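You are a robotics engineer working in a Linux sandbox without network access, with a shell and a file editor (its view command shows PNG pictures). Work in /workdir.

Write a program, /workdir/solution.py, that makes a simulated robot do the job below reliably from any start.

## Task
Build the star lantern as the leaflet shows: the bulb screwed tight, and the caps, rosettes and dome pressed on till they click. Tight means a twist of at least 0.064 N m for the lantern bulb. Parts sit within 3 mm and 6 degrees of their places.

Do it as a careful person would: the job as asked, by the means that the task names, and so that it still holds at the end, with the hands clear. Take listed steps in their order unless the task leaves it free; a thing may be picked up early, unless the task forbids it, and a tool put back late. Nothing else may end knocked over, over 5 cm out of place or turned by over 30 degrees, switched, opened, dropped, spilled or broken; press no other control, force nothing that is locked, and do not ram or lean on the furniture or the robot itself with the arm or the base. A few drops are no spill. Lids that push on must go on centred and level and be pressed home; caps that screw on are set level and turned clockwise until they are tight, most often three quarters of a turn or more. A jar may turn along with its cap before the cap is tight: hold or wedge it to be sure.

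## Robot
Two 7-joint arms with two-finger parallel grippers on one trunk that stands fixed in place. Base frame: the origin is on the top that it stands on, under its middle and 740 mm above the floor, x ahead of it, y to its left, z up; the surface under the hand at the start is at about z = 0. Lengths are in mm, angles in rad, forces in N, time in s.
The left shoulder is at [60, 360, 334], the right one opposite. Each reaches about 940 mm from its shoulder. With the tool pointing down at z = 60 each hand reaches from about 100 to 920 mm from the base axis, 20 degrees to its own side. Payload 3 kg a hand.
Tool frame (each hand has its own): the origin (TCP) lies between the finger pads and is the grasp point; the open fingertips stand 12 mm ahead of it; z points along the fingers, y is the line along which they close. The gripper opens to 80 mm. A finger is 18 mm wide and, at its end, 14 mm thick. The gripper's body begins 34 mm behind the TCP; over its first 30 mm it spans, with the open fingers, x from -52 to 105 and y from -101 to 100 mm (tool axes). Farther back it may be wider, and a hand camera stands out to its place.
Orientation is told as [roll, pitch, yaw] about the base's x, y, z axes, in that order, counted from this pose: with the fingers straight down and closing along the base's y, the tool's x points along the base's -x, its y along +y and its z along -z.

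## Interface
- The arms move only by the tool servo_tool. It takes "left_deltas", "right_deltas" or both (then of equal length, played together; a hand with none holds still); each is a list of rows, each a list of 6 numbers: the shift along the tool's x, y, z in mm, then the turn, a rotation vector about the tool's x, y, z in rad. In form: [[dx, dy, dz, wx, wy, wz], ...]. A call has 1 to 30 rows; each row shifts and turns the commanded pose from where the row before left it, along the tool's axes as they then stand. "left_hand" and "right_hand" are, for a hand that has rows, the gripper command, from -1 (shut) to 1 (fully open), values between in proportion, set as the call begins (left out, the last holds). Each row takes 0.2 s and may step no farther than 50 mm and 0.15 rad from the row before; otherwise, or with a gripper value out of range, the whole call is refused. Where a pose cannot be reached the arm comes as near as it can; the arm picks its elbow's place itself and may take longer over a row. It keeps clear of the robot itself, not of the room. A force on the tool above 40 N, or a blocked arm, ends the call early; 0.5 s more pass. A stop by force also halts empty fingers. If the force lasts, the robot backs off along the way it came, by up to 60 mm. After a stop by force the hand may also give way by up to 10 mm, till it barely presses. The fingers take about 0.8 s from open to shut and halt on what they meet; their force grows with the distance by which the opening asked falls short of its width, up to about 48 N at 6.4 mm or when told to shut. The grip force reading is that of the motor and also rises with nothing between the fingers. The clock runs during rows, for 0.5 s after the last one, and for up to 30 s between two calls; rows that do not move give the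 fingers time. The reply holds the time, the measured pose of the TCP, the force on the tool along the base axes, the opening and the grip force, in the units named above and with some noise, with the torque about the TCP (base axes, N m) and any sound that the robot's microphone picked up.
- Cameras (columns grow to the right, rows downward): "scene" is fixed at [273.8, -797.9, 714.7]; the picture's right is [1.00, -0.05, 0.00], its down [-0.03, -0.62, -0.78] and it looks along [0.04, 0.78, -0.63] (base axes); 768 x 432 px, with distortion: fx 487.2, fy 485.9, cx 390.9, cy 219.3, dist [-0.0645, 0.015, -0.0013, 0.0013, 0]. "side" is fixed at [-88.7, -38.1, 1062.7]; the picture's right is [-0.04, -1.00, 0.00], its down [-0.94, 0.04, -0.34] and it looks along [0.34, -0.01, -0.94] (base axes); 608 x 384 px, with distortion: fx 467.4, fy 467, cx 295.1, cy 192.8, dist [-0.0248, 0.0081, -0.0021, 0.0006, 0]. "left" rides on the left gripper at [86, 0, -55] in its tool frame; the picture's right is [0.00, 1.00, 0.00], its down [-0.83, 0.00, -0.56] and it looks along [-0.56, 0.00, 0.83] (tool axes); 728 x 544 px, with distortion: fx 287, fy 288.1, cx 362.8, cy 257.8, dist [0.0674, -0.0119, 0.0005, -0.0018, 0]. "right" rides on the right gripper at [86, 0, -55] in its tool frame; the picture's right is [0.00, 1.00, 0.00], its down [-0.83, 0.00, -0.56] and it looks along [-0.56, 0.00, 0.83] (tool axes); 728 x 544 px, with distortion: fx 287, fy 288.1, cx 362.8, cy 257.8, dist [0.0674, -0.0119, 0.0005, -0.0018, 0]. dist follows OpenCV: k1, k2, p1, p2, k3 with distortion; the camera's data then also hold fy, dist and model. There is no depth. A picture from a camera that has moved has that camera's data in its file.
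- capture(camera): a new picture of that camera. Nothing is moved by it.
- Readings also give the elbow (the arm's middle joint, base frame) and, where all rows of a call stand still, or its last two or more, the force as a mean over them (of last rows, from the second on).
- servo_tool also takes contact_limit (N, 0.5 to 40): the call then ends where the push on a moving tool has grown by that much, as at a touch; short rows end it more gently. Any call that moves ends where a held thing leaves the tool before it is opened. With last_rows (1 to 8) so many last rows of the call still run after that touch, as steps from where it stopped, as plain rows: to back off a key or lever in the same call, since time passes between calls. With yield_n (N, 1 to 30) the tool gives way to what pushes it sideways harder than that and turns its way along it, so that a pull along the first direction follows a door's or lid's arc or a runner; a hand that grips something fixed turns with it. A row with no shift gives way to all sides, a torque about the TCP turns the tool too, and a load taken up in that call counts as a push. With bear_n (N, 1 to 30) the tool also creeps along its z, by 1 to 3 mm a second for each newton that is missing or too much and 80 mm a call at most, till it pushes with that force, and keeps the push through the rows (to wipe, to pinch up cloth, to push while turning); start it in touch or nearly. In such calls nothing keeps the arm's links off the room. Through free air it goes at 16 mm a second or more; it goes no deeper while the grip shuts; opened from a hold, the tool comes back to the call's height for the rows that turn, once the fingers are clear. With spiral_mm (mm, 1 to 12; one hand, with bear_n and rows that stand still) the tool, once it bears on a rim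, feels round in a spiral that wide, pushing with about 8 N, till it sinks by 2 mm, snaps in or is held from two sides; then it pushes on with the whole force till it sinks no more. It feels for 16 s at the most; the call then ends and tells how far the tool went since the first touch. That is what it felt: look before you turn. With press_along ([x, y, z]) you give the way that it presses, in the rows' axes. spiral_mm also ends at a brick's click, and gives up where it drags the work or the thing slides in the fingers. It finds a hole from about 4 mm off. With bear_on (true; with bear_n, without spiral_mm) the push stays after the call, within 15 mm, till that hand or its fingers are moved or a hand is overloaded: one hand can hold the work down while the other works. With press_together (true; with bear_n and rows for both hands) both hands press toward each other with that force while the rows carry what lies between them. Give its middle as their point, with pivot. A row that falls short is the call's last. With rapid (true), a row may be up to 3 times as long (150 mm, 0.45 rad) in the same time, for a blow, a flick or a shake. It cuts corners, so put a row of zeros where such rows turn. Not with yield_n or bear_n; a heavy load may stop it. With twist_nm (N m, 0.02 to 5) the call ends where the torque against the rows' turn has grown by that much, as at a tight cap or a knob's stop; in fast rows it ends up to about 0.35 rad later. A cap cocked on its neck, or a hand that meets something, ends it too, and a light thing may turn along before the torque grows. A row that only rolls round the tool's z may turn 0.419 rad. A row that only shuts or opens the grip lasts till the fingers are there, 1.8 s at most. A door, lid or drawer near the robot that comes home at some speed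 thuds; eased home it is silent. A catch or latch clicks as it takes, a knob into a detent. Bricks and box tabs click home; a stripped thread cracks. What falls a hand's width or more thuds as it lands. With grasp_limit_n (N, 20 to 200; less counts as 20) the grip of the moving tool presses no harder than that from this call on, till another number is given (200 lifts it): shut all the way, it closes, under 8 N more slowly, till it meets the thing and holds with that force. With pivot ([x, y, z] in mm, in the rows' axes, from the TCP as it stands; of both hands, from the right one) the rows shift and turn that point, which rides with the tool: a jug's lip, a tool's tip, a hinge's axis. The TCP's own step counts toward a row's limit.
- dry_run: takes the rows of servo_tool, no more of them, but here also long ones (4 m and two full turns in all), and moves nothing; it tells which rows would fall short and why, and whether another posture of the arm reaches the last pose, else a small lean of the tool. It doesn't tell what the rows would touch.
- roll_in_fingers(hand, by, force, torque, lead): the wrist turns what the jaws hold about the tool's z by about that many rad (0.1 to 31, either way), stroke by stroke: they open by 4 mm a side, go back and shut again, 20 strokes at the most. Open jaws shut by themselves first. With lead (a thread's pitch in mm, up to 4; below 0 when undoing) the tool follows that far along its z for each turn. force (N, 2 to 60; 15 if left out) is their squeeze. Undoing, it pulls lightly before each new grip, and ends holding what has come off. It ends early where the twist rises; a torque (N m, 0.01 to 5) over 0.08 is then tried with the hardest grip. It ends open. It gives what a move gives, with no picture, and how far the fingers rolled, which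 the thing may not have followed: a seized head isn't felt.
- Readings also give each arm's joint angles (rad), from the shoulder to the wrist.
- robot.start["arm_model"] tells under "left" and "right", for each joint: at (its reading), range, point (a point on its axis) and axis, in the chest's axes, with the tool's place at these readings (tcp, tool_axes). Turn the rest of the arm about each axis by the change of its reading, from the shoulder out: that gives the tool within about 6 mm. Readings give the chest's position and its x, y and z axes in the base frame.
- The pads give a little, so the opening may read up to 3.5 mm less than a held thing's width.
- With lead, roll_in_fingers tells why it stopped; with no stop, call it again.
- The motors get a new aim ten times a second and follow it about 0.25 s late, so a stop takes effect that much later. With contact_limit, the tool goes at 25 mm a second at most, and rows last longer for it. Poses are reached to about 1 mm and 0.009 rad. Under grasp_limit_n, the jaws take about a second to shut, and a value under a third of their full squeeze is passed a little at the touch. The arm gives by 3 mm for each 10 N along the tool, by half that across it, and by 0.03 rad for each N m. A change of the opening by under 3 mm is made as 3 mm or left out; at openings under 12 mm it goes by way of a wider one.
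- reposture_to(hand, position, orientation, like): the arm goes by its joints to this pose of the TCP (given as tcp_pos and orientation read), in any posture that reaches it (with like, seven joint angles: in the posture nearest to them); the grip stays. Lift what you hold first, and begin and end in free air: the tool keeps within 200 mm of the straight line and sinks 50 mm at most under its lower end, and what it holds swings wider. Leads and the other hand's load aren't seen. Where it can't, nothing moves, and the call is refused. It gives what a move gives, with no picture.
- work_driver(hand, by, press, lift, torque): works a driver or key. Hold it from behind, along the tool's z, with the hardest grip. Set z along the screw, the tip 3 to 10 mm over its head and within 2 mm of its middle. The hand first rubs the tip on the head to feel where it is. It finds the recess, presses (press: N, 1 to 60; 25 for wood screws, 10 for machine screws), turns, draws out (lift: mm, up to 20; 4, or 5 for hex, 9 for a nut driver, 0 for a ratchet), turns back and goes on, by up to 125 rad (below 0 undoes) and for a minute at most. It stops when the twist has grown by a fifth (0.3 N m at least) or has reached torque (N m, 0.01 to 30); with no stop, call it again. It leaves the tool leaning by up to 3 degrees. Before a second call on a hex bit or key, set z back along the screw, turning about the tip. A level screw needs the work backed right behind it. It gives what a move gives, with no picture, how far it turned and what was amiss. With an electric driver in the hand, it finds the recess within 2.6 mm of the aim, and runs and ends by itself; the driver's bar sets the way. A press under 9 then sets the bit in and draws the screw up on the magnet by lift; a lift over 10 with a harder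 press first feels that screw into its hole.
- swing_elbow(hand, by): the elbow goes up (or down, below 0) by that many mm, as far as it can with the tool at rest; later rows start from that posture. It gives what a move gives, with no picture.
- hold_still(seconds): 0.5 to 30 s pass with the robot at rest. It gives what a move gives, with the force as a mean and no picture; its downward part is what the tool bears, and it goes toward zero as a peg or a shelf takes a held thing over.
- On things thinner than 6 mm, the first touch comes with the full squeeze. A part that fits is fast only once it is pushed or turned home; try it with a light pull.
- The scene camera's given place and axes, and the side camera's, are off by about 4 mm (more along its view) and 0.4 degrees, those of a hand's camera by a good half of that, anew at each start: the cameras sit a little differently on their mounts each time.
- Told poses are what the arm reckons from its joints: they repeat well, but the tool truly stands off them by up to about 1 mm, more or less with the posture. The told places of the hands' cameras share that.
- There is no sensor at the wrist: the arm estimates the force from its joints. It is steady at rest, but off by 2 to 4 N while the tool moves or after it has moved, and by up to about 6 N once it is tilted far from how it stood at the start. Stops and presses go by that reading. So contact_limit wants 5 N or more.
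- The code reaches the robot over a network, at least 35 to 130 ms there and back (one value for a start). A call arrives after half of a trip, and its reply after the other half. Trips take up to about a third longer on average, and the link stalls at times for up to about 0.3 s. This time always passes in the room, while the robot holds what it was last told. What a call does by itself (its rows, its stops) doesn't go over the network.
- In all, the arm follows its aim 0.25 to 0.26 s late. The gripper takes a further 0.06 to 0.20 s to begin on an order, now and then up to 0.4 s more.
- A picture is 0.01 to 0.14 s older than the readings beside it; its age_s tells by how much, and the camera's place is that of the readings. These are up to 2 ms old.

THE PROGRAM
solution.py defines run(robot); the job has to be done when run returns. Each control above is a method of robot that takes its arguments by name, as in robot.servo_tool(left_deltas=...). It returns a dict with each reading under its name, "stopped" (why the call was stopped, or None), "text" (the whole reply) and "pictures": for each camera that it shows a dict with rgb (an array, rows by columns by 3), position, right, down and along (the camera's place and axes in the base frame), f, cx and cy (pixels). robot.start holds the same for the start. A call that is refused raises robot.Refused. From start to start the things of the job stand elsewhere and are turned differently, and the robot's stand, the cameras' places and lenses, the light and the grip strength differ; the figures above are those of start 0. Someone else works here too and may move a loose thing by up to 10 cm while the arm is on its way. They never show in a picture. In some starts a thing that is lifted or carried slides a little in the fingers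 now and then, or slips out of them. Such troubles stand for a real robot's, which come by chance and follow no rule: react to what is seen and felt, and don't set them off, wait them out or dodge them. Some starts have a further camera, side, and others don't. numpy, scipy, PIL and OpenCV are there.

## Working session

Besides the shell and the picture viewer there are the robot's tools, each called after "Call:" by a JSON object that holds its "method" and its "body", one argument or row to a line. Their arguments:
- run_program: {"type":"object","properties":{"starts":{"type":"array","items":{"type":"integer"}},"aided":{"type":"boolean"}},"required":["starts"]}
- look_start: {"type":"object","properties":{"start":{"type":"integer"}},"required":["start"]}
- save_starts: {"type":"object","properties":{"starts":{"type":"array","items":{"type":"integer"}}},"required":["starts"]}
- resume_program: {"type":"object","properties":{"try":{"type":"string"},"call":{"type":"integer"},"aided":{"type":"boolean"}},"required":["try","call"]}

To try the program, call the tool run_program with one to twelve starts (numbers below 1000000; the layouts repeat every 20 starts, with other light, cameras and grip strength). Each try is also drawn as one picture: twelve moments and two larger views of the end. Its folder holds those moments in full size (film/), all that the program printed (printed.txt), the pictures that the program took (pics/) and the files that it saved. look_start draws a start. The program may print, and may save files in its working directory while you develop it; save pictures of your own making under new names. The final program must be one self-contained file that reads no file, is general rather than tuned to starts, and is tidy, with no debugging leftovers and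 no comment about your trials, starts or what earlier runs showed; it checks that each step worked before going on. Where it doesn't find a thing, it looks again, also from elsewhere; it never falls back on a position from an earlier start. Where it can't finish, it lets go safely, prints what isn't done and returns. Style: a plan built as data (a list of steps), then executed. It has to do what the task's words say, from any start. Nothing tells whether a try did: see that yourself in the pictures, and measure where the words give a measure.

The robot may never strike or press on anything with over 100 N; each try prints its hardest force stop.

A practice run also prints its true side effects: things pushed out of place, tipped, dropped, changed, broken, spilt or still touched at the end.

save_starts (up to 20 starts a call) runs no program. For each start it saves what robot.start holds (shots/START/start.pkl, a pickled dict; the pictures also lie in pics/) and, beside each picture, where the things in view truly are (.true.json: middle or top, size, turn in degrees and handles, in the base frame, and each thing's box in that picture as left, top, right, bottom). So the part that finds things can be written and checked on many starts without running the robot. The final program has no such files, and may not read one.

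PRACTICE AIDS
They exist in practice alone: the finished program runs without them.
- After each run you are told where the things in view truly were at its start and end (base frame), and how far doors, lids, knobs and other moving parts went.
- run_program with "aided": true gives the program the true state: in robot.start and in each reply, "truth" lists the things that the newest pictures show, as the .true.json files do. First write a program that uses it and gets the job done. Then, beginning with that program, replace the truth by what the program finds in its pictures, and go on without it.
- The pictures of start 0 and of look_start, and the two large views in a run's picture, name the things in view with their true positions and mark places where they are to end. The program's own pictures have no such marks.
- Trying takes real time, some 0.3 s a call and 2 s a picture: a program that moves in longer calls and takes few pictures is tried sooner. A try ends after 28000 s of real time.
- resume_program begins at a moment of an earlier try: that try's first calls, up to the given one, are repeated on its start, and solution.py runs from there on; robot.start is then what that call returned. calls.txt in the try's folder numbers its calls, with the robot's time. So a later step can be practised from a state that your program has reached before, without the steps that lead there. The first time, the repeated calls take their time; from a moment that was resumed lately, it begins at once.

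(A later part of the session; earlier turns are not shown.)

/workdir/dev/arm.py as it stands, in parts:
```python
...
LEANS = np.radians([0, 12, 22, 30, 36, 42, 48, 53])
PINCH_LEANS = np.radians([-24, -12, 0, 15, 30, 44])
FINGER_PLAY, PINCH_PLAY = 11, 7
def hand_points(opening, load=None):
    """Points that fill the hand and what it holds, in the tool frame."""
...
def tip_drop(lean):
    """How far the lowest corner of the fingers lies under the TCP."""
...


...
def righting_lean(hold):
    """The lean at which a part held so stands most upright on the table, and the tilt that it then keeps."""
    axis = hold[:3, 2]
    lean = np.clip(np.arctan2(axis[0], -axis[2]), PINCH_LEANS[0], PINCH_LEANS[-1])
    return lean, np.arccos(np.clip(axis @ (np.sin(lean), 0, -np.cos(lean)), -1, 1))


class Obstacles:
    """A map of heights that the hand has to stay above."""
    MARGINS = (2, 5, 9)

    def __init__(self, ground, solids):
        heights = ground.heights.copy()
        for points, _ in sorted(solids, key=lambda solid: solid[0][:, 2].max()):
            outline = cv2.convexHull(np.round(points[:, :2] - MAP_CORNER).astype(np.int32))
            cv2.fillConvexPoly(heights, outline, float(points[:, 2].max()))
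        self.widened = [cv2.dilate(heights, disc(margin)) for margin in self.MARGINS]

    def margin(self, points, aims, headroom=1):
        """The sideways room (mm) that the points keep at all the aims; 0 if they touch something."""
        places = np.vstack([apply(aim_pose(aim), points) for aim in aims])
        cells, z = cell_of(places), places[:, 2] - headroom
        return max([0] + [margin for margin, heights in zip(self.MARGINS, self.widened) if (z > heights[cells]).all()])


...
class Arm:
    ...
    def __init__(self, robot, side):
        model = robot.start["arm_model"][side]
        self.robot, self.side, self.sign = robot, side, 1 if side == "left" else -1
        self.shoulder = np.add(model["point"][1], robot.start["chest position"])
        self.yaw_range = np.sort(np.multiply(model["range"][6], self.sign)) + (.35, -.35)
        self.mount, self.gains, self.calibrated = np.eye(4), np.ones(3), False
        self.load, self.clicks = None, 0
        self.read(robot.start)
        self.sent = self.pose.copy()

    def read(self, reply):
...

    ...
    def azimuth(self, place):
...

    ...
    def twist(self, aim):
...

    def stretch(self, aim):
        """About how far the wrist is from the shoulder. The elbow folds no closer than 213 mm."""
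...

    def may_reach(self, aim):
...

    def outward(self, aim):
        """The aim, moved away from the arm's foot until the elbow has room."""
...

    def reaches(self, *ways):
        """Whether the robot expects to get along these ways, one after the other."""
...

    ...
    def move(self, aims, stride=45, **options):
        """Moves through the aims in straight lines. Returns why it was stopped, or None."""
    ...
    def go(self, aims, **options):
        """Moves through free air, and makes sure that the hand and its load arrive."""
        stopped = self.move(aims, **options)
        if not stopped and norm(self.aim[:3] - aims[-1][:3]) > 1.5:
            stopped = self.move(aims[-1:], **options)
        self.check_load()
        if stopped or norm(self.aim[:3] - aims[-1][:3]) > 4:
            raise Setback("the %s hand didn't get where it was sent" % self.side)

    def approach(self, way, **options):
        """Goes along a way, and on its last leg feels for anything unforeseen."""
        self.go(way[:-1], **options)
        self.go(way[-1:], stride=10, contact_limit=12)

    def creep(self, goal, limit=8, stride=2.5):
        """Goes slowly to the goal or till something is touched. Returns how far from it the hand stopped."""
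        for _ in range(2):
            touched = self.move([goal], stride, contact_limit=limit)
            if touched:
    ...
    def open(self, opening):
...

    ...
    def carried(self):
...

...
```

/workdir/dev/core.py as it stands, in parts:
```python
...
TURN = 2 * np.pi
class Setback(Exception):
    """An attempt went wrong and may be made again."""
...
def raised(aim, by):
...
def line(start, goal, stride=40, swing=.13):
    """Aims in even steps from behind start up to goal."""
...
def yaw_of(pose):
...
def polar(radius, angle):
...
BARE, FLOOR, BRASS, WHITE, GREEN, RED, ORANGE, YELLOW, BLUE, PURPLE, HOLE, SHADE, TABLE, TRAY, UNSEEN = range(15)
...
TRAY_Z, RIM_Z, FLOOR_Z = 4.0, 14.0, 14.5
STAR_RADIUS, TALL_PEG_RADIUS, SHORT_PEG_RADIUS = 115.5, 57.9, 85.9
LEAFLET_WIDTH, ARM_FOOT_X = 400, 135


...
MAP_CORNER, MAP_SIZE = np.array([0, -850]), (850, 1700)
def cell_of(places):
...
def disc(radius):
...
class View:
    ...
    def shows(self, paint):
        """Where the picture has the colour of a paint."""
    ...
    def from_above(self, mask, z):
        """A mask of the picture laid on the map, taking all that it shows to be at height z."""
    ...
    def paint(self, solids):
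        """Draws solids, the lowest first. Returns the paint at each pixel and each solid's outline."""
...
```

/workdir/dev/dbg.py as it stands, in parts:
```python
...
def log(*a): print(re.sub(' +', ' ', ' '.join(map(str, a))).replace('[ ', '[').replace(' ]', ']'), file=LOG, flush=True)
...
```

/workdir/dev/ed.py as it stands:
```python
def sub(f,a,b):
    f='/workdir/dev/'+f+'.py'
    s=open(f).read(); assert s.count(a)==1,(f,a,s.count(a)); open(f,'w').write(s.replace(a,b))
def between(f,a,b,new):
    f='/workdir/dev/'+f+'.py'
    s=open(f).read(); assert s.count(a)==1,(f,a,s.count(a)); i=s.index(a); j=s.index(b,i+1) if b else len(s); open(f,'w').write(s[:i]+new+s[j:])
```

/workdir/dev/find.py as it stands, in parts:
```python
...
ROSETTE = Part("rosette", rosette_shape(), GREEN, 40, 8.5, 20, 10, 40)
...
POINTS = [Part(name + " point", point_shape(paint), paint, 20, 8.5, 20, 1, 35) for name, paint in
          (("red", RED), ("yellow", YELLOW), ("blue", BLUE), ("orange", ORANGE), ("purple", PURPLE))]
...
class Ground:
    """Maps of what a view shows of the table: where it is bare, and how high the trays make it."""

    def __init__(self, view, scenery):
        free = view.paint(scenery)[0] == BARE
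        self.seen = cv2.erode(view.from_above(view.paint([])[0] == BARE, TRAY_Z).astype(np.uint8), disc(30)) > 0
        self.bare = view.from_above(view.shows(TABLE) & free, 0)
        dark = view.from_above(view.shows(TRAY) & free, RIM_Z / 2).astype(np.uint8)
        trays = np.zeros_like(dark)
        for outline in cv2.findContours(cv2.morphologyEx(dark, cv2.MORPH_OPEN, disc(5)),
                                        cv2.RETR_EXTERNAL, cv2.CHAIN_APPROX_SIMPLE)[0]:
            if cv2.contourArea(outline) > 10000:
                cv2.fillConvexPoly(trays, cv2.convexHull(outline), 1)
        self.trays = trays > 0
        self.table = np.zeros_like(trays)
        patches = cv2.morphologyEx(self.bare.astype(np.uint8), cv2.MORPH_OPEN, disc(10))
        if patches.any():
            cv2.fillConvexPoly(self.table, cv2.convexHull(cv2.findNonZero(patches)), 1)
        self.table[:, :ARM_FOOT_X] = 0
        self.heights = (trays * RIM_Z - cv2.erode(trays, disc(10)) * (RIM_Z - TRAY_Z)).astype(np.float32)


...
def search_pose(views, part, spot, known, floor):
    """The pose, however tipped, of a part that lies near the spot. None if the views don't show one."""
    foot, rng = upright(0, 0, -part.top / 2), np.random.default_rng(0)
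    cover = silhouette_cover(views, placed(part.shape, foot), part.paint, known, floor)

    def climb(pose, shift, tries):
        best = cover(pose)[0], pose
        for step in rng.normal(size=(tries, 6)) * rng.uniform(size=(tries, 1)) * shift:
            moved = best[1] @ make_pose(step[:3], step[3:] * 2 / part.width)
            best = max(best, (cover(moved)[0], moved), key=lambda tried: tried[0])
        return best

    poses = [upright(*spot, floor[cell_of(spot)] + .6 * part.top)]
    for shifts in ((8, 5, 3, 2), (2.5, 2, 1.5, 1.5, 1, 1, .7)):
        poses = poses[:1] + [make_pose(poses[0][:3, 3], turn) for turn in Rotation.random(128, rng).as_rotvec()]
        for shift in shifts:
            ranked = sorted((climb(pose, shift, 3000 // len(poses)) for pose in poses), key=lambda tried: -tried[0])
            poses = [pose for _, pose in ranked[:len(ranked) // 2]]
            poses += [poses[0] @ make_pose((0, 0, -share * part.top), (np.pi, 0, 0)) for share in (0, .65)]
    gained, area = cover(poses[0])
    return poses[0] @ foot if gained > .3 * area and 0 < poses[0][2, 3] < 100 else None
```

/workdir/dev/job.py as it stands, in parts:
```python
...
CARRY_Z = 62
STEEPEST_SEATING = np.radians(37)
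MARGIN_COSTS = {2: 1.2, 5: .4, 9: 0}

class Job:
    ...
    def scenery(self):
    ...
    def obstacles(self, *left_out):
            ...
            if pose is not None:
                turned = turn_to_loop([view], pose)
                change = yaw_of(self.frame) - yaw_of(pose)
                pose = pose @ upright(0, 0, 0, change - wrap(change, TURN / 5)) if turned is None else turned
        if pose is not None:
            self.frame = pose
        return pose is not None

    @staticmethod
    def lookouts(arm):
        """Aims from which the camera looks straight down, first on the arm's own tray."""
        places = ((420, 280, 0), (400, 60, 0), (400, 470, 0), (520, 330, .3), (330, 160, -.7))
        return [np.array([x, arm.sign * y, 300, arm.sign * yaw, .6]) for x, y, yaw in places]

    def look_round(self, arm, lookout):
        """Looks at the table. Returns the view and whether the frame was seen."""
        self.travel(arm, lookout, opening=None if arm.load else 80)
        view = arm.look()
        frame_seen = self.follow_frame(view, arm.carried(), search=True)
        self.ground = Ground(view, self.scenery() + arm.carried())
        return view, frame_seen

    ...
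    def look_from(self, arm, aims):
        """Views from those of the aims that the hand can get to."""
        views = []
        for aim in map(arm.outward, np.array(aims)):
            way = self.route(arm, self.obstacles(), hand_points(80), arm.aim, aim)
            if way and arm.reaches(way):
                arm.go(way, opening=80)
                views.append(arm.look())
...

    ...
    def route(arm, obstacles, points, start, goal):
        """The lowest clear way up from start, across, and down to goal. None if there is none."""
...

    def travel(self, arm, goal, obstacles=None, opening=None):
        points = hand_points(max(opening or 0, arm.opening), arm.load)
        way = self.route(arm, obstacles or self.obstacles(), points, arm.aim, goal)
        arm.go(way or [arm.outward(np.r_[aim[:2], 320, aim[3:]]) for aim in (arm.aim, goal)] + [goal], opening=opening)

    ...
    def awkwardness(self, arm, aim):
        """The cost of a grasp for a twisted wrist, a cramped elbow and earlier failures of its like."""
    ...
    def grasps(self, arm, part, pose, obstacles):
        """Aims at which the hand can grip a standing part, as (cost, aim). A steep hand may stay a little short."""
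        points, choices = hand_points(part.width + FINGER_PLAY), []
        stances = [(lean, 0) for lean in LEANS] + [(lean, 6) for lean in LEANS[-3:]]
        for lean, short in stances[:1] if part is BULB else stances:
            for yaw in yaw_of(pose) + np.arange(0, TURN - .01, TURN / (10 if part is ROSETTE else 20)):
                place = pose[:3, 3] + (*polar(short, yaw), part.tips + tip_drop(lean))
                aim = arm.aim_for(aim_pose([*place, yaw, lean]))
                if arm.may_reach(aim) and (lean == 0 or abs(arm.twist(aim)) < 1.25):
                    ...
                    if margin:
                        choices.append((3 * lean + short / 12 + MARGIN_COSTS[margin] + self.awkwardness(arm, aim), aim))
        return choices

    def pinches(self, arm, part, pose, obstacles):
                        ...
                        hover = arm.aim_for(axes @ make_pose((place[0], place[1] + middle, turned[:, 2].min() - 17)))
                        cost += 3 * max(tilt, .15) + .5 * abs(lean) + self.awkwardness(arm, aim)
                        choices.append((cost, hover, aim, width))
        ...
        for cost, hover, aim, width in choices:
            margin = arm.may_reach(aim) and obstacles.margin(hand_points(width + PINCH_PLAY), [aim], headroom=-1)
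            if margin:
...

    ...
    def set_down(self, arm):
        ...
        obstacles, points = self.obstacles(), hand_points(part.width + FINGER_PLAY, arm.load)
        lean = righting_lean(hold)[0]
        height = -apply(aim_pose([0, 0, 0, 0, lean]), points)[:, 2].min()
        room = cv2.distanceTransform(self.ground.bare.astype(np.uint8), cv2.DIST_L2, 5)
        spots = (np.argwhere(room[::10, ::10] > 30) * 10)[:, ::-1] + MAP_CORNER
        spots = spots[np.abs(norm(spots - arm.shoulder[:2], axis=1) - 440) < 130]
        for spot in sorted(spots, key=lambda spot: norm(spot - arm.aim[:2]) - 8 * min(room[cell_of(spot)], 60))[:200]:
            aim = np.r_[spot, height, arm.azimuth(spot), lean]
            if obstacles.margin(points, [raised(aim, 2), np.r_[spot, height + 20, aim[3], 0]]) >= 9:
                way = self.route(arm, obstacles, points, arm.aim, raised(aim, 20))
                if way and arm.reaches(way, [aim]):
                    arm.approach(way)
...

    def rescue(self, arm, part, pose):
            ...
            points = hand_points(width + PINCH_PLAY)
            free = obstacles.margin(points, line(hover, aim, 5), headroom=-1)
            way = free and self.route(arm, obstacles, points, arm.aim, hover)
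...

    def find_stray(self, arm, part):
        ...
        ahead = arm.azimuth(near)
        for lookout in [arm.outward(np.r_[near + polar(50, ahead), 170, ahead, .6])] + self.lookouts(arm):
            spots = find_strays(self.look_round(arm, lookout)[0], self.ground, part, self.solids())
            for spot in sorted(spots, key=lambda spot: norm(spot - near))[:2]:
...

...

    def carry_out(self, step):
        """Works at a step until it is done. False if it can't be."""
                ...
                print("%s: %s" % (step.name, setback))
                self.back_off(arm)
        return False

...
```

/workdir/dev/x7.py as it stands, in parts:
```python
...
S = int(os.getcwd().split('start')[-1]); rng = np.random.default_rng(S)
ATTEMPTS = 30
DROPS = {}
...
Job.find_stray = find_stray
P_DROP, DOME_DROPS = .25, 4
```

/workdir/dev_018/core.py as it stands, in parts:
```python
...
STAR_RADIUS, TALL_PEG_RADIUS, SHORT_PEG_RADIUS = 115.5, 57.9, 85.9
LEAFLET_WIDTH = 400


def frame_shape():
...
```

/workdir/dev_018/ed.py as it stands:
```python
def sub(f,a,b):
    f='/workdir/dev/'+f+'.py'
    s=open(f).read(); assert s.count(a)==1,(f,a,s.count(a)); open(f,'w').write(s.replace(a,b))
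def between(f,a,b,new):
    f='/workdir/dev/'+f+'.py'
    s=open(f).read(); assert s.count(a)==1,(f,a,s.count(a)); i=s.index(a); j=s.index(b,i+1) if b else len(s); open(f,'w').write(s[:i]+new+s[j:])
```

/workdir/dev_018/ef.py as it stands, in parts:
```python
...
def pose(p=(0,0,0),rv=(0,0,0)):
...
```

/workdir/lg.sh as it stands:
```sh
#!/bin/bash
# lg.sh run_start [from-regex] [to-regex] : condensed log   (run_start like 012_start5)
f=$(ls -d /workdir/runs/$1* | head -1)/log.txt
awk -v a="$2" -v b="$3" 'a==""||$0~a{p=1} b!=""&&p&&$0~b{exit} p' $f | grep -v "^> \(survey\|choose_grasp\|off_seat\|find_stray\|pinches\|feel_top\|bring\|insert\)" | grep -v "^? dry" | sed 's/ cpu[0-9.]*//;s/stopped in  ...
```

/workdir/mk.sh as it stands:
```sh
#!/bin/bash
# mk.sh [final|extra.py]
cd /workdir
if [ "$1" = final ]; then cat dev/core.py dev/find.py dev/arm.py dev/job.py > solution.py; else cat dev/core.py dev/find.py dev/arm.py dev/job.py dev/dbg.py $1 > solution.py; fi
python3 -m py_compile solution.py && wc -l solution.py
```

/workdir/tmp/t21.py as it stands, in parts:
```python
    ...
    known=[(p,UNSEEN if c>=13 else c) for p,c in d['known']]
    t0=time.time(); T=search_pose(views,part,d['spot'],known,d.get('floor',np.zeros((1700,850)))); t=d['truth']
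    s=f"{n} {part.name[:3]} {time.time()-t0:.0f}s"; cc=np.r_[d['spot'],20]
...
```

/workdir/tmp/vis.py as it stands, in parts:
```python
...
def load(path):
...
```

```bash
cd /workdir && for s in 21 22 23 24; do echo == $s; grep -h "^DROP\|^SEARCH\|^< find_stray\|^! SET\|^< pinches" runs/021_start$s/log.txt | sed 's/ cpu.*//;s/^< pinches \([0-9]*\) \([^;]*\);.*/P\1 \2/;s/^< find_stray/F/;s/^SEARCH/S/;s/ point//;s/ true//;s/\.0\([],]\)/\1/g;s/\(\.[0-9]\)[0-9]/\1/g' | awk '/^DROP/{printf "\n"} {printf "%s | ", $0}' | cut -c1-900; echo; done
```

```text
== 21

DROP orange [265.9 52.5 85.5] r105 | S orange [277.8 60.5] True ([268, 52, 26], 12) | F [268.6 52.1 26.3] tilt 13 | P297 1.0 [281.2 57.9 38.9 -1.2 0.2] w20 | S orange [199.4 77.1] True ([190, 70, 10], 0) | F [190.7 69.5 9.8] tilt 0 | 
DROP cap 1 [380.5 -32.8 80.1] r58 | S cap [406.0 -69.4] True ([405, -69, 22], 90) | F [404.8 -69.5 22.4] tilt 99 | P328 4.0 [409.5 -69.4 34.1 0.0 -0.2] w16 | S cap [258.0 -96.0] False ([230, -294, 13], 0) | S cap [290.3 -84.8] False ([165, 81, 8], 90) | F None | ! SETBACK insert the cap 2 missed its seat | S cap [440.3 -500.3] True ([439, -499, 8], 90) | F [438.8 -499.8 7.8] tilt 94 | P4036 2.3 [440.4 -500.3 12.9 -0.3 -0.2] w16 | S cap [513.3 -501.7] True ([513, -501, 9], 0) | F [511.9 -501.2 8.9] tilt 6 | 
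DROP cap 3 [261.1 -134.7 80.4] r118 | S cap [259.7 -254.5] True ([259, -257, 12], 90) | F [258.7 -256.9 12.6] tilt 90 | P1042 2.1 [258.7 -257.0 18.3 1.7 0.7] w16 | ! SETBACK set_down there is no room to put the cap down | ! SETBACK rescue there is no room to put the cap down | S cap [422.6 -530.7] True ([422, -530, 9], 0) | F [422.0 -530.4 8.6] tilt 4 | 
DROP cap 4 [275.6 -69.0 80.3] r58 | S cap [270.0 -127.4] True ([270, -127, 23], 0) | F [269.5 -127.6 22.8] tilt 2 | P1375 1.0 [269.4 -127.6 33.3 0.9 -0.] w16 | S cap [461.0 -159.6] True ([460, -160, 9], 0) | F [459.9 -160.6 8.8] tilt 6 | 
DROP rosette 1 [394.7 -63.7 84.1] r81 | S rosette [389.5 -104.0] True ([390, -101, 27], 9) | F [389.3 -102.7 27.1] tilt 9 | P1541 1.1 [389.3 -102.7 34.1 2.0 -0.] w41 | S rosette [462.8 -148.6] True ([462, -148, 10], 0) | F [461.7 -149.0 10.0] tilt 1 | 
DROP dome [319.6 -33.9 105.9] r0 | S dome [287.6 2.4] False None | S dome [296.9 42.6] False None | S dome [323.1 -12.4] False None | S dome [289.5 -23.3] True None | F [312.4 6.4 57.6] tilt 57 | P2431 1.1 [305.6 -5.0 68.6 -2.1 0.5] w56 | S dome [271.5 127.3] True None | F [271.2 127.8 26.9] tilt 0 | 
DROP dome [313.0 -11.2 106.0] r24 | S dome [420.5 115.9] True None | F [411.8 105.0 27.9] tilt 179 | P4124 6.1 [412.0 105. 44.3 -0.7 -0.4] w55 | S dome [245.2 171.5] True None | F [250.5 166.8 28.8] tilt 177 | P2261 6.2 [249.3 169.5 52.9 -0.8 0.7] w55 | ! SETBACK set_down the left hand didn't get where it was sent | ! SETBACK rescue the left hand didn't get where it was sent | S dome [478.1 487.1] True None | F [471.3 485.4 28.0] tilt 179 | P4750 6.1 [472.2 485.4 52.4 0.3 -0.4] w55 | S dome [319.9 462.5] True None | F [326.7 466.3 28.8] tilt 177 | P3683 6.3 [326.2 463.5 52.9 1.0 0.7] w55 | S dome [472.0 527.7] True None | F [465.9 525.0 28.0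] tilt 179 | P4996 6.2 [466.3 525.2 52.4 0.5 -0.4] w55 | S dome [321.4 480.3] True None | F [328.5 483.8 28.5] tilt 179 | P3921 6.3 [326.5 482.5 52.7 0.5 0.7] w55 | S dome [471.3 541.2] True None | F [465.1 545.4 28.0] tilt 179 | P4750 6.2 [464.7 544.

== 22

DROP blue [312.4 138.8 82.7] r110 | S blue [316.1 201.4] True ([305, 197, 10], 180) | F [305.8 196.6 11.3] tilt 180 | P93 8.5 [306.3 196.5 28.5 -1.2 0.5] w69 | S blue [503.5 316.9] True ([510, 308, 9], 112) | F [510.5 307.7 8.7] tilt 109 | P157 5.8 [511.3 332.2 13.9 -2.2 -0.4] w42 | S blue [612.1 365.7] True ([607, 376, 10], 0) | F [608.1 375.5 9.9] tilt 1 | ! SETBACK settle the yellow rests on the ribs | S yellow [358.3 82.3] True ([368, 93, 31], 0) | F [368.4 92.1 30.5] tilt 2 | P1211 0.9 [358.3 81.7 42.9 -0.9 -0.] w20 | S yellow [460.9 172.5] True ([462, 184, 10], 0) | F [463.0 183.9 9.7] tilt 0 | 
DROP cap 2 [326.6 -29.0 80.0] r61 | S cap [308.8 -100.6] True ([308, -104, 8], 90) | F [307.7 -103.6 8.3] tilt 100 | P107 3.5 [306.9 -109.2 14.4 1.4 -0.2] w16 | ! SETBACK set_down there is no room to put the cap down | ! SETBACK rescue there is no room to put the cap down | S cap [456.7 -434.8] True ([456, -435, 9], 0) | F [456.2 -434.5 8.7] tilt 6 | 
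DROP cap 4 [273.3 -12.8 80.0] r73 | S cap [237.1 -100.6] True ([235, -105, 8], 90) | F [234.8 -105.1 8.2] tilt 93 | P2665 3.1 [244.5 -99.7 13.8 0.5 -0.2] w16 | ! SETBACK set_down there is no room to put the cap down | ! SETBACK rescue there is no room to put the cap down | S cap [437.9 -430.5] True ([437, -430, 9], 0) | F [437. -430.7 8.7] tilt 6 | 
DROP cap 5 [266.1 -205.4 80.3] r245 | S cap [290.1 -265.6] True ([289, -268, 12], 90) | F [290.3 -267.9 12.9] tilt 101 | P315 5.1 [286.5 -271.2 17.0 0.5 0.2] w20 | S cap [366.3 -438.0] True ([365, -437, 8], 90) | F [365.7 -437.5 8.7] tilt 102 | P4336 2.9 [365.5 -436.7 12.6 -1.3 -0.2] w16 | S cap [433.5 -470.4] True ([432, -470, 9], 0) | F [432.5 -470.7 8.7] tilt 5 | 
DROP rosette 2 [347.3 -29.9 82.7] r64 | S rosette [372.3 -117.1] True ([373, -120, 15], 153) | F [372.4 -120.5 15.3] tilt 151 | P537 5.2 [372.0 -115.6 25.8 1.6 -0.4] w41 | ! SETBACK find_stray the right hand didn't get where it was sent | ! SETBACK find_stray the right hand didn't get where it was sent | ! SETBACK find_stray the right hand didn't get where it was sent | ! SETBACK find_stray the right hand didn't get where it was sent | ! SETBACK find_stray the right hand didn't get where it was sent | ! SETBACK find_stray the right hand didn't get where it was sent | ! SETBACK find_stray the right hand didn't get where it was sent | ! SETBACK find_stray the right hand didn't get where it was sent | ! SETBACK find_stray the right hand didn't get where it was sent | ! SETBACK find_stray the right hand didn't get where it was sent | ! SETBACK find_stray the right hand didn't get where it wa

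== 23

DROP purple [316.2 118.1 109.9] r121 | S purple [360.3 194.9] True ([357, 181, 14], 180) | F [357.3 182.3 14.3] tilt 177 | P466 7.0 [360.6 181.4 23.2 -3.3 -0.4] w69 | ! SETBACK set_down there is no room to put the purple down | ! SETBACK rescue there is no room to put the purple down | S purple [411.4 480.6] True ([406, 488, 9], 112) | F [405.7 488.3 9.1] tilt 107 | P693 3.2 [396.8 470.8 14.6 0.3 -0.2] w20 | S purple [355.1 523.0] True ([348, 531, 10], 0) | F [347.0 531.4 9.7] tilt 1 | 
DROP yellow [329.1 76.0 82.8] r82 | S yellow [354.4 137.7] True ([354, 150, 14], 35) | F [353.0 150.4 14.3] tilt 36 | P438 1.4 [364.6 141.9 28.8 0.6 0.5] w20 | S yellow [433.8 131.0] True ([443, 139, 10], 0) | F [441.9 138.6 10.0] tilt 1 | 
DROP cap 5 [248.2 -243.6 80.2] r249 | S cap [236.2 -282.3] True ([235, -285, 13], 0) | F [234.8 -284.1 12.7] tilt 7 | 
DROP dome [311.8 93.7 106.2] r95 | S dome [322.5 123.5] True None | F [323.5 99.4 46.6] tilt 164 | P3503 5.6 [319. 100.4 68. -0.2 0.7] w55 | S dome [237.7 -182.1] True None | F [238.3 -185.0 33.3] tilt 125 | P1868 3.4 [237.0 -179.5 40.6 -1.3 0.7] w54 | ! SETBACK set_down there is no room to put the dome down | ! SETBACK rescue there is no room to put the dome down | S dome [498.2 508.1] True None | F [490.9 504.8 28.0] tilt 179 | P4934 6.1 [491.7 504.6 52.4 0.2 -0.4] w55 | S dome [338.2 476.5] True None | F [345.1 478.7 28.4] tilt 179 | P4298 6.3 [345.2 478.6 50.4 0.4 0.7] w55 | S dome [488.4 523.8] True None | F [482.2 520.9 28.1] tilt 178 | P4984 6.2 [481.8 520.1 55.7 0.2 -0.4] w55 | S dome [333.5 467.3] True None | F [340.9 469.7 28.2] tilt 179 | P4068 6.3 [338.4 468.5 47.4 0.3 0.7] w55 | S dome [478.4 532.1] True None | F [472.0 530.1 28.2] tilt 178 | P4735 6.1 [472.3 529.3 54.4 0.3 

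== 24

DROP cap 3 [307.1 -179.2 80.4] r178 | S cap [305.6 -238.1] True ([305, -239, 13], 0) | F [304.1 -239.3 12.7] tilt 4 | 
DROP rosette 2 [378.8 -24.8 82.7] r91 | S rosette [422.5 -91.0] True ([421, -88, 21], 90) | F [421.0 -89.0 20.3] tilt 89 | P1479 2.6 [420.5 -88.6 26.2 2.4 -0.2] w40 | ! SETBACK find_stray the right hand didn't get where it was sent | S rosette [199.5 151.7] True ([199, 152, 10], 0) | F [199.3 150.8 9.5] tilt 0 | 
DROP rosette 4 [361.7 -258.2 82.3] r266 | S rosette [370.0 -287.0] True ([370, -287, 14], 0) | F [369.3 -286.9 13.6] tilt 0 | 
DROP rosette 5 [357.3 -248.4 82.8] r255 | S rosette [373.1 -306.1] True ([373, -306, 14], 0) | F [372.3 -306.3 13.7] tilt 0 | 
DROP dome [300.5 10.2 107.2] r16 | S dome [402.9 129.3] True None | F [395.5 119.7 26.7] tilt 180 | P4154 6.1 [396.1 119.1 51.1 -0.7 -0.4] w55 | ! SETBACK find_stray the left hand didn't get where it was sent | ! SETBACK find_stray the left hand didn't get where it was sent | ! SETBACK find_stray the left hand didn't get where it was sent | ! SETBACK find_stray the left hand didn't get where it was sent | ! SETBACK find_stray the left hand didn't get where it was sent | ! SETBACK find_stray the left hand didn't get where it was sent | ! SETBACK find_stray the left hand didn't get where it was sent | ! SETBACK find_stray the left hand didn't get where it was sent | ! SETBACK find_stray the left hand didn't get where it was sent | ! SETBACK find_stray the left hand didn't get where it was sent | ! SETBACK find_stray the left hand didn't get where it was sent | ! SETBACK find_stray the left
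```

```bash
cd /workdir && ./lg.sh 021_start22 "carry_out yellow" "SETBACK" | grep -v "fit_frame" | cut -c1-150 | sed 's/F\[[^]]*\]//' | tail -26; grep -h "^T .*point" runs/02[01]_start*/log.txt | awk '{d=$(NF-1)-$NF; d=(d+540)%360-180; if (d*d>4) print $0, d}' | cut -c1-90
```

```text
. #287 583.2 l [330.6 518.8 38.9 1.48 0.] w31.6 g0.1  
. #288 585.6 l [330.3 519.4 19.9 1.48 0.] w31.6 g0.1  
. #289 588.2 l [330.3 519.4 19.9 1.48 0.] w19.1 g33.0  
. #290 589.4 l [330.1 519.4 38.4 1.48 0.] w19.1 g32.9  
. #292 596.8 l [357.8 96.9 81. -2.21 0.01] w18.8 g32.2  
. #293 597.8 l [357.9 81.5 80.5 -2.35 0.01] w18.8 g31.5  
. #294 599.0 l [357.9 82.5 71.8 -2.34 0.01] w18.8 g31.9  
< bring True
T 295 yellow star point [-0.26 2.3 0.01] 0 54.0 63.7
. #296 600.1 l [357.7 81.9 72.8 -2.34 0.01] w18.8 g31.6  
. #297 604.5 l [357.7 82.2 41.3 -2.34 0.01] w18.8 g31.3  TOUCH
T 298 yellow star point [0.11 2.23 0.48] 0 54.0 63.7
< off_seat [0.01 0.03 6.99]
> settle yellow point
< off_seat [0.01 0.03 6.99]
. #299 610.7 l [357.7 82. 40.8 -2.35 0.01] w18.6 g30.7  
< off_seat [-0.15 -0.15 6.49]
. #300 616.7 l [357.8 82.1 39.2 -2.35 0.] w18.6 g30.6  
< off_seat [-0.14 -0.15 4.88]
. #301 618.5 l [357.7 82.1 39.3 -2.34 0.] w30.7 g0.0  
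. #302 619.7 l [356.9 81.7 55.6 -2.34 0.] w30.7 g0.1  
. #303 620.7 l [357.7 82.9 58.5 -2.34 0.] w30.7 g0.0  
. #304 621.9 l [357.4 82.4 62.8 -2.34 0.] w30.7 g0.0  
. #305 624.3 l [357.4 82.4 62.8 -2.34 0.] w11.6 g0.0  
. #306 626.7 l [357.9 82.9 53.4 -2.34 0.] w11.6 g0.0  TOUCH
< feel_top 6.7
T 178 orange star point [-0.84 -0.45 1.97] 0 -151.0 -143.2 -7.8
T 181 orange star point [-0.33 -1.1 2.83] 0 -151.0 -143.1 -7.9
T 237 yellow star point [-0.73 -2.11 1.01] 0 80.0 72.5 7.5
T 240 yellow star point [-1.11 -1.97 0.59] 0 80.0 72.5 7.5
T 295 yellow star point [-0.26 2.3 0.01] 0 54.0 63.7 -9.7
T 298 yellow star point [0.11 2.23 0.48] 0 54.0 63.7 -9.7
T 156 purple star point [-0.51 0.23 0.29] 122 90.0 92.8 -2.8
```

```bash
cd /workdir && cat > tmp/t23.py <<'P'
import glob,pickle,numpy as np
rows=[]
for d in sorted(glob.glob('/workdir/runs/0*')):
    last=None
    for f in sorted(glob.glob(d+'/look_*.pkl'),key=lambda f:int(f[:-4].split('_')[-1])):
        m=pickle.load(open(f,'rb'))
        if not m.get('load') or 'point' not in m['load'][0] or not m.get('truth'): last=None; continue
        if last==m['load'][0]: continue
        last=m['load'][0]
        T=m['truth']; T=T['things'] if isinstance(T,dict) else T
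        t=[t for t in T if m['load'][0].split()[0] in t['name'] and 'point' in t['name']]
        if not t or t[0]['tilt']>8 or m['pose'][2,3]>150: continue
        H=m['load'][1]; P=m['pose']@H
        rel=np.degrees(np.arctan2(H[1,0],-H[0,0]))
        err=(t[0]['yaw']-np.degrees(np.arctan2(P[1,0],P[0,0]))+180)%360-180
        rows.append((round(rel/18)*18%360,round(err,1),d[-11:],last[:3]))
from itertools import groupby
for k,g in groupby(sorted(rows),key=lambda r:r[0]): print(k,[r[1] for r in g])
P
python3 tmp/t23.py | sed 's/np.float64//g;s/[()]//g'
```

```text
0 [-0.4]
18 [0.2]
36 [-0.6, -0.6, -0.5, -0.2, -0.1, -0.1, 0.0, -0.0, 0.1, 0.6, 0.6]
54 [-0.8, -0.3, -0.3, 0.3, 0.3, 0.6]
144 [0.2]
180 [0.2, 0.3, 0.5]
198 [-9.7, -7.3, -0.6, -0.3, 0.2, 0.3, 7.5]
216 [-0.6, -0.6, -0.3, -0.3, -0.3, -0.3, -0.3, -0.3, -0.2, -0.2, -0.2, -0.1, -0.1, 0.0, 0.0, 0.1, 0.2, 0.5, 0.5]
234 [-0.3, 0.1]
306 [-7.8, -0.8, -0.7, -0.4, -0.2, -0.1, -0.1, 0.0, -0.0, 0.0, 0.1, 0.1, 0.1, 0.2, 0.2, 0.2, 0.2, 0.3, 0.5, 0.5, 0.6, 0.6, 0.7, 0.8]
324 [-0.5, -0.2, -0.0, 0.3, 0.8]
342 [0.3, 0.4]
```

```bash
cd /workdir && cat > tmp/t24.py <<'P'
import glob,pickle,re,numpy as np
rows=[]
for d in sorted(glob.glob('/workdir/runs/01[89]*')+glob.glob('/workdir/runs/02*')):
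    L=open(d+'/log.txt').read().split('\n'); W={}
    for l in L:
        m=re.match(r'\. #(\d+) \S+ l \[.* (\S+)\] w(\S+) g(\S+)',l)
        if m: W[int(m[1])]=(float(m[3]),float(m[4]),float(m[2]))
    last=None
    for f in sorted(glob.glob(d+'/look_*.pkl'),key=lambda f:int(f[:-4].split('_')[-1])):
        m=pickle.load(open(f,'rb')); n=int(f[:-4].split('_')[-1])
        if not m.get('load') or 'point' not in m['load'][0]: last=None; continue
        if last==m['load'][0]: continue
        last=m['load'][0]; H=m['load'][1]
        ks=[k for k in sorted(W) if k<n]; held=[]
        for k in ks[::-1]:
            if W[k][1]<10: break
            held.append(W[k])
        if not held or abs(held[-1][2])>.1 or held[-1][1]<28: continue
        rel=np.degrees(np.arctan2(H[1,0],-H[0,0]))
        rows.append((round(rel/18)*18%180,f"{held[-1][0]-18:.1f}>{held[0][0]-18:.1f}"))
from itertools import groupby
for k,g in groupby(sorted(rows),key=lambda r:r[0]): print(k,' '.join(r[1] for r in g))
P
python3 tmp/t24.py
```

```text
0 0.3>0.3 0.4>0.4 0.4>0.4 0.6>0.6
18 1.0>1.0 1.0>1.0 1.1>0.8 1.1>1.1 1.1>1.1 1.2>0.9 1.2>1.2 1.2>1.2 1.2>1.2 1.2>1.2 1.3>1.1
36 0.3>0.3 0.3>0.3 0.4>0.4 0.4>0.4 0.4>0.4 0.4>0.4 0.4>0.4 0.4>0.4 0.4>0.4 0.4>0.4 0.5>0.5 0.5>0.5 0.5>0.5 0.5>0.5 0.5>0.5 0.5>0.5 0.5>0.5 0.5>0.5 0.5>0.5 0.5>0.5 0.5>0.5 0.5>0.5 0.5>0.5 0.5>0.5 0.5>0.5 0.5>0.5 0.6>0.3 0.6>0.6 0.6>0.6 0.6>0.6 0.6>0.6 0.7>0.7
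54 1.0>1.0 1.1>1.1 1.1>1.1 1.1>1.1
126 1.2>1.2 1.2>1.2
144 0.4>0.4 0.4>0.4 0.4>0.4 0.5>0.5 0.5>0.5 0.6>0.3
162 1.0>1.0 1.2>1.2 1.2>1.2 1.2>1.2
```

```bash
cd /workdir && python3 - <<'P'
exec(open('/workdir/dev/ed.py').read())
c='core'; f='find'; j='job'; a='arm'
# ground merging
sub(f,'''    """Maps of what a view shows of the table: where it is bare, and how high the trays make it."""

    def __init__(self, view, scenery):
        free = view.paint(scenery)[0] == BARE
        self.seen = cv2.erode(view.from_above(view.paint([])[0] == BARE, TRAY_Z).astype(np.uint8), disc(30)) > 0
        self.bare = view.from_above(view.shows(TABLE) & free, 0)
''','''    """Maps of the table: where it is bare, and how high the trays make it. Earlier maps fill what the view misses."""

    def __init__(self, view, scenery, earlier=None):
        free, in_view = view.paint(scenery)[0] == BARE, view.from_above(view.paint([])[0] == BARE, TRAY_Z)
        self.seen = cv2.erode(in_view.astype(np.uint8), disc(30)) > 0
        self.bare = view.from_above(view.shows(TABLE) & free, 0)
''')
sub(f,'''        trays = np.zeros_like(dark)
''','''        if earlier:
            self.bare |= earlier.bare & ~self.seen
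            dark |= earlier.trays & ~self.seen
        trays = np.zeros_like(dark)
''')
sub(j,"self.ground = Ground(view, self.scenery() + arm.carried())","self.ground = Ground(view, self.scenery() + arm.carried(), self.ground)")
# leans
sub(a,"PINCH_LEANS = np.radians([-24, -12, 0, 15, 30, 44])","PINCH_LEANS, SET_DOWN_LEANS = np.radians([-24, -12, 0, 15, 30, 44, 66]), np.radians([-24, 44])\nSTEEPEST_SEATING = np.radians(37)")
sub(j,"STEEPEST_SEATING = np.radians(37)\n","")
sub(a,"PINCH_LEANS[0], PINCH_LEANS[-1])","*SET_DOWN_LEANS)")
sub(a,'''class Obstacles:''','''def tilt_cost(part, tilt):
    """What it costs to let go of a part at this tilt. Unless it falls upright, it is best laid flat on its side."""
    tipping = .75 * np.arctan2(part.width, part.top)
    return 3 * (max(tilt, .15) if tilt < tipping else tipping + .3 + abs(tilt - TURN / 4))


class Obstacles:''')
sub(j,"cost += 3 * max(tilt, .15) + .5 * abs(lean)","cost += tilt_cost(part, tilt) + .5 * abs(lean)")
sub(j,"margin = arm.may_reach(aim) and obstacles.margin(hand_points(width + PINCH_PLAY), [aim], headroom=-1)",
 "natural = arm.may_reach(aim) and (aim[4] < 1 or abs(arm.twist(aim)) < .6)\n            margin = natural and obstacles.margin(hand_points(width + PINCH_PLAY), [aim], headroom=0)")
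sub(j,"line(hover, aim, 5), headroom=-1)","line(hover, aim, 5), headroom=0)")
# flats
sub(j,'''            for yaw in yaw_of(pose) + np.arange(0, TURN - .01, TURN / (10 if part is ROSETTE else 20)):
                place = pose[:3, 3] + (*polar(short, yaw), part.tips + tip_drop(lean))
''','''            for k in range(0, 20, 2 if part is ROSETTE else 1):
                yaw, on_corners = yaw_of(pose) + k * TURN / 20, k % 2 and part in POINTS
                place = pose[:3, 3] + (*polar(short, yaw), part.tips + tip_drop(lean))
''')
sub(j,'''                        choices.append((3 * lean + short / 12 + MARGIN_COSTS[margin] + self.awkwardness(arm, aim), aim))
''','''                        cost = 3 * lean + short / 12 + 1.5 * on_corners + MARGIN_COSTS[margin]
                        choices.append((cost + self.awkwardness(arm, aim), aim))
''')
sub(j,"k % 2 and part in POINTS","k % 2 * (part.turns == 1)")
sub(j,'''        """Aims at which the hand can grip a standing part, as (cost, aim). A steep hand may stay a little short."""
''','''        """Aims at which the hand can grip a standing part, as (cost, aim).

        A steep hand may stay a little short. A point's boss has ten sides, and is best held by its flats.
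        """
''')
# set down
between(j,'''        spots = (np.argwhere(room[::10, ::10] > 30)''','''                way = self.route(arm, obstacles, points, arm.aim, raised(aim, 20))''',
'''        spots = (np.argwhere(room[::10, ::10] > 30) * 10)[:, ::-1] + MAP_CORNER
        aims = [np.r_[spot, height, arm.azimuth(spot), lean] for spot in spots
                if 330 < norm(spot - arm.shoulder[:2]) < 580 and abs(arm.azimuth(spot)) < .7]
        for aim in sorted(aims, key=lambda aim: norm(aim[:2] - arm.aim[:2]) - 8 * min(room[cell_of(aim)], 60)):
            later = [np.r_[aim[:2], max(height, 40) + 20, aim[3], each] for each in (0, PINCH_LEANS[-1] * tipped)]
            if arm.stretch(raised(aim, 60)) > 250 and obstacles.margin(points, [raised(aim, 2), *later]) >= 9:
''')
sub(j,"        lean = righting_lean(hold)[0]\n","        lean, tilt = righting_lean(hold)\n")
sub(j,"PINCH_LEANS[-1] * tipped)","PINCH_LEANS[-1] * (tilt > .5))")
# trail
sub(a,"        self.load, self.clicks = None, 0\n","        self.load, self.clicks, self.trail = None, 0, []\n")
sub(a,'''            raise Setback("the %s hand didn't get where it was sent" % self.side)
''','''            raise Setback("the %s hand didn't get where it was sent" % self.side)
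        if len(aims) > 2:
            self.trail = aims[:-1]

    def back_off(self):
        """Gets away from whatever the hand was doing: upward, or else back the way it came."""
        if not self.load:
            self.open(min(80, self.opening + FINGER_PLAY))
        if self.move([raised(self.aim, 30), self.outward(raised(self.aim, 60))], stride=15):
            self.move(self.trail[::-1])
''')
between(j,'''    @staticmethod
    def back_off(arm):''','''    def carry_out''','')
sub(j,"self.back_off(arm)","arm.back_off()")
sub(j,'''        for lookout in [arm.outward(np.r_[near + polar(50, ahead), 170, ahead, .6])] + self.lookouts(arm):
''','''        first = arm.outward(np.r_[near + polar(50, ahead), 170, ahead, .6])
        for lookout in [first] * arm.reaches([first]) + self.lookouts(arm):
''')
sub(j,"def travel(self, arm, goal, obstacles=None, opening=None):","def travel(self, arm, goal, opening=None):")
sub(j,"obstacles or self.obstacles()","self.obstacles()")
P
grep -n "SEARCH dome" runs/021_start21/log.txt | head -4; ls runs/021_start21/search_* | sed 's/.*search_//;s/.pkl//' | sort -n | sed -n 14,22p | tr '\n' ' '; ls runs/021_start23/search_* | sed 's/.*search_//;s/.pkl//' | sort -n | sed -n 6,9p | tr '\n' ' '
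```

```text
1094:SEARCH dome [287.63 2.4] False true None
1099:SEARCH dome [296.92 42.69] False true None
1106:SEARCH dome [323.17 -12.46] False true None
1111:SEARCH dome [289.51 -23.39] True true None
868 877 888 897 920 949 972 1001 1024 501 671 694 720 
```

```bash
cd /workdir && ls runs/021_start21/search_* | sed 's/.*search_//;s/.pkl//' | sort -n | sed -n 11,14p | tr '\n' ' '; sed -i 's/^exec(open(.\/workdir\/dev\/off.py.).read()); exec(load_src())/exec(open("\/workdir\/dev\/off.py").read()); exec(load_src().replace("    return poses[0] @ foot if gained","    print(round(gained\/area,2),end=\\" \\"); return poses[0] @ foot if 1 or gained"))/' tmp/drops.py; sed -i "s/d.get('floor',np.zeros((1700,850)))/np.float32(d.get('floor',np.zeros((1700,850))))/" tmp/t21.py; python3 tmp/t21.py 021_start21 868 877 888 897
```

```text
607 693 716 868 0.28 868 dom 11s [314.1   6.9  57.3] tilt 66 None
0.26 877 dom 10s [312.3   7.3  59.8] tilt 60 None
0.27 888 dom 11s [312.7   6.6  60.4] tilt 60 None
0.32 897 dom 12s [312.4   6.5  57.6] tilt 57 None
```

View /workdir/tmp/v.png

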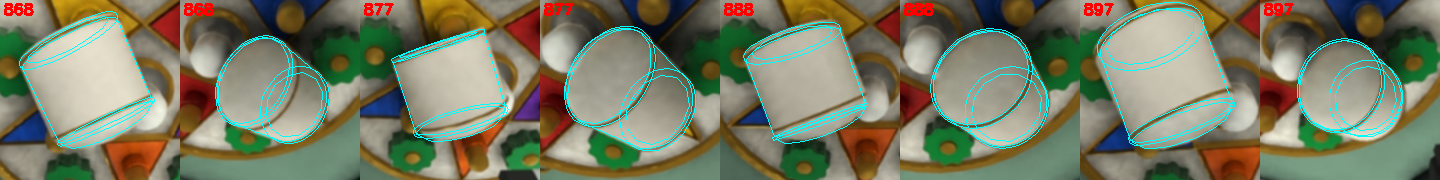

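```bash
cd /workdir && f() { python3 tmp/t21.py "$@" | cut -c1-90; }; (f 021_start21 $(grep -l . /dev/null; python3 - <<'P'
import glob,pickle
for f in sorted(glob.glob('/workdir/runs/021_start21/search_*.pkl')):
    d=pickle.load(open(f,'rb'))
    if d['part']=='cap': print(int(f[:-4].split('_')[-1]),end=' ')
P
) > tmp/o1.txt &  f 020_start25 542 562 602 658 669 > tmp/o2.txt; wait); cat tmp/o1.txt tmp/o2.txt
```

```text
0.85 303 cap 5s [404.9 -69.6  22.4] tilt 99 ([405.0, -69.0, 22.0], 90)
-0.34 341 cap 5s [ 225.5 -109.4   19.4] tilt 105 ([230.0, -294.0, 13.0], 0)
-0.28 350 cap 5s [309.6 -47.3  21.8] tilt 90 ([165.0, 81.0, 8.0], 90)
0.85 423 cap 5s [ 438.8 -499.8    7.9] tilt 94 ([439.0, -499.0, 8.0], 90)
0.77 446 cap 5s [ 511.9 -501.3    8.9] tilt 6 ([513.0, -501.0, 9.0], 0)
0.73 502 cap 5s [ 258.8 -256.9   12.6] tilt 90 ([259.0, -257.0, 12.0], 90)
0.79 528 cap 5s [ 422.  -530.5    8.6] tilt 4 ([422.0, -530.0, 9.0], 0)
0.85 584 cap 5s [ 269.5 -127.6   22.9] tilt 2 ([270.0, -127.0, 23.0], 0)
0.78 607 cap 5s [ 460.  -160.6    8.8] tilt 6 ([460.0, -160.0, 9.0], 0)
0.07 542 dom 8s [ 95.3 415.8  36.8] tilt 149 None
0.29 562 dom 8s [ 30.4 445.2  40.6] tilt 128 None
0.61 602 dom 18s [744.4 236.7 154.4] tilt 152 None
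0.69 658 dom 16s [207.6 657.6 129.7] tilt 141 None
0.4 669 dom 8s [ 29.6 446.8  41.9] tilt 126 None
```

```bash
cd /workdir && python3 - <<'P'
exec(open('/workdir/dev/ed.py').read())
c='core'; f='find'; j='job'; a='arm'
sub(f,"if gained > .3 * area and 0 < poses[0][2, 3] < 100 else None","if gained > .18 * area and norm(poses[0][:3, 3] - (*spot, 30)) < 70 else None")
sub(f,"        self.table[:, :ARM_FOOT_X] = 0\n","        for foot in ARM_FEET:\n            cv2.fillConvexPoly(self.table, (foot - MAP_CORNER).astype(np.int32), 0)\n")
sub(c,"LEAFLET_WIDTH, ARM_FOOT_X = 400, 135\n","LEAFLET_WIDTH = 400\nARM_FEET = [np.array([(0, 200), (135, 200), (135, 850), (0, 850)]) * (1, side) for side in (1, -1)]\n")
P
sed -i 's/P_DROP, DOME_DROPS = .25, 4/P_DROP, DOME_DROPS = .2, 3/; s/^ATTEMPTS = 30/ATTEMPTS = 22/' dev/x7.py; ./mk.sh dev/x7.py
```

```text
1527 solution.py
```

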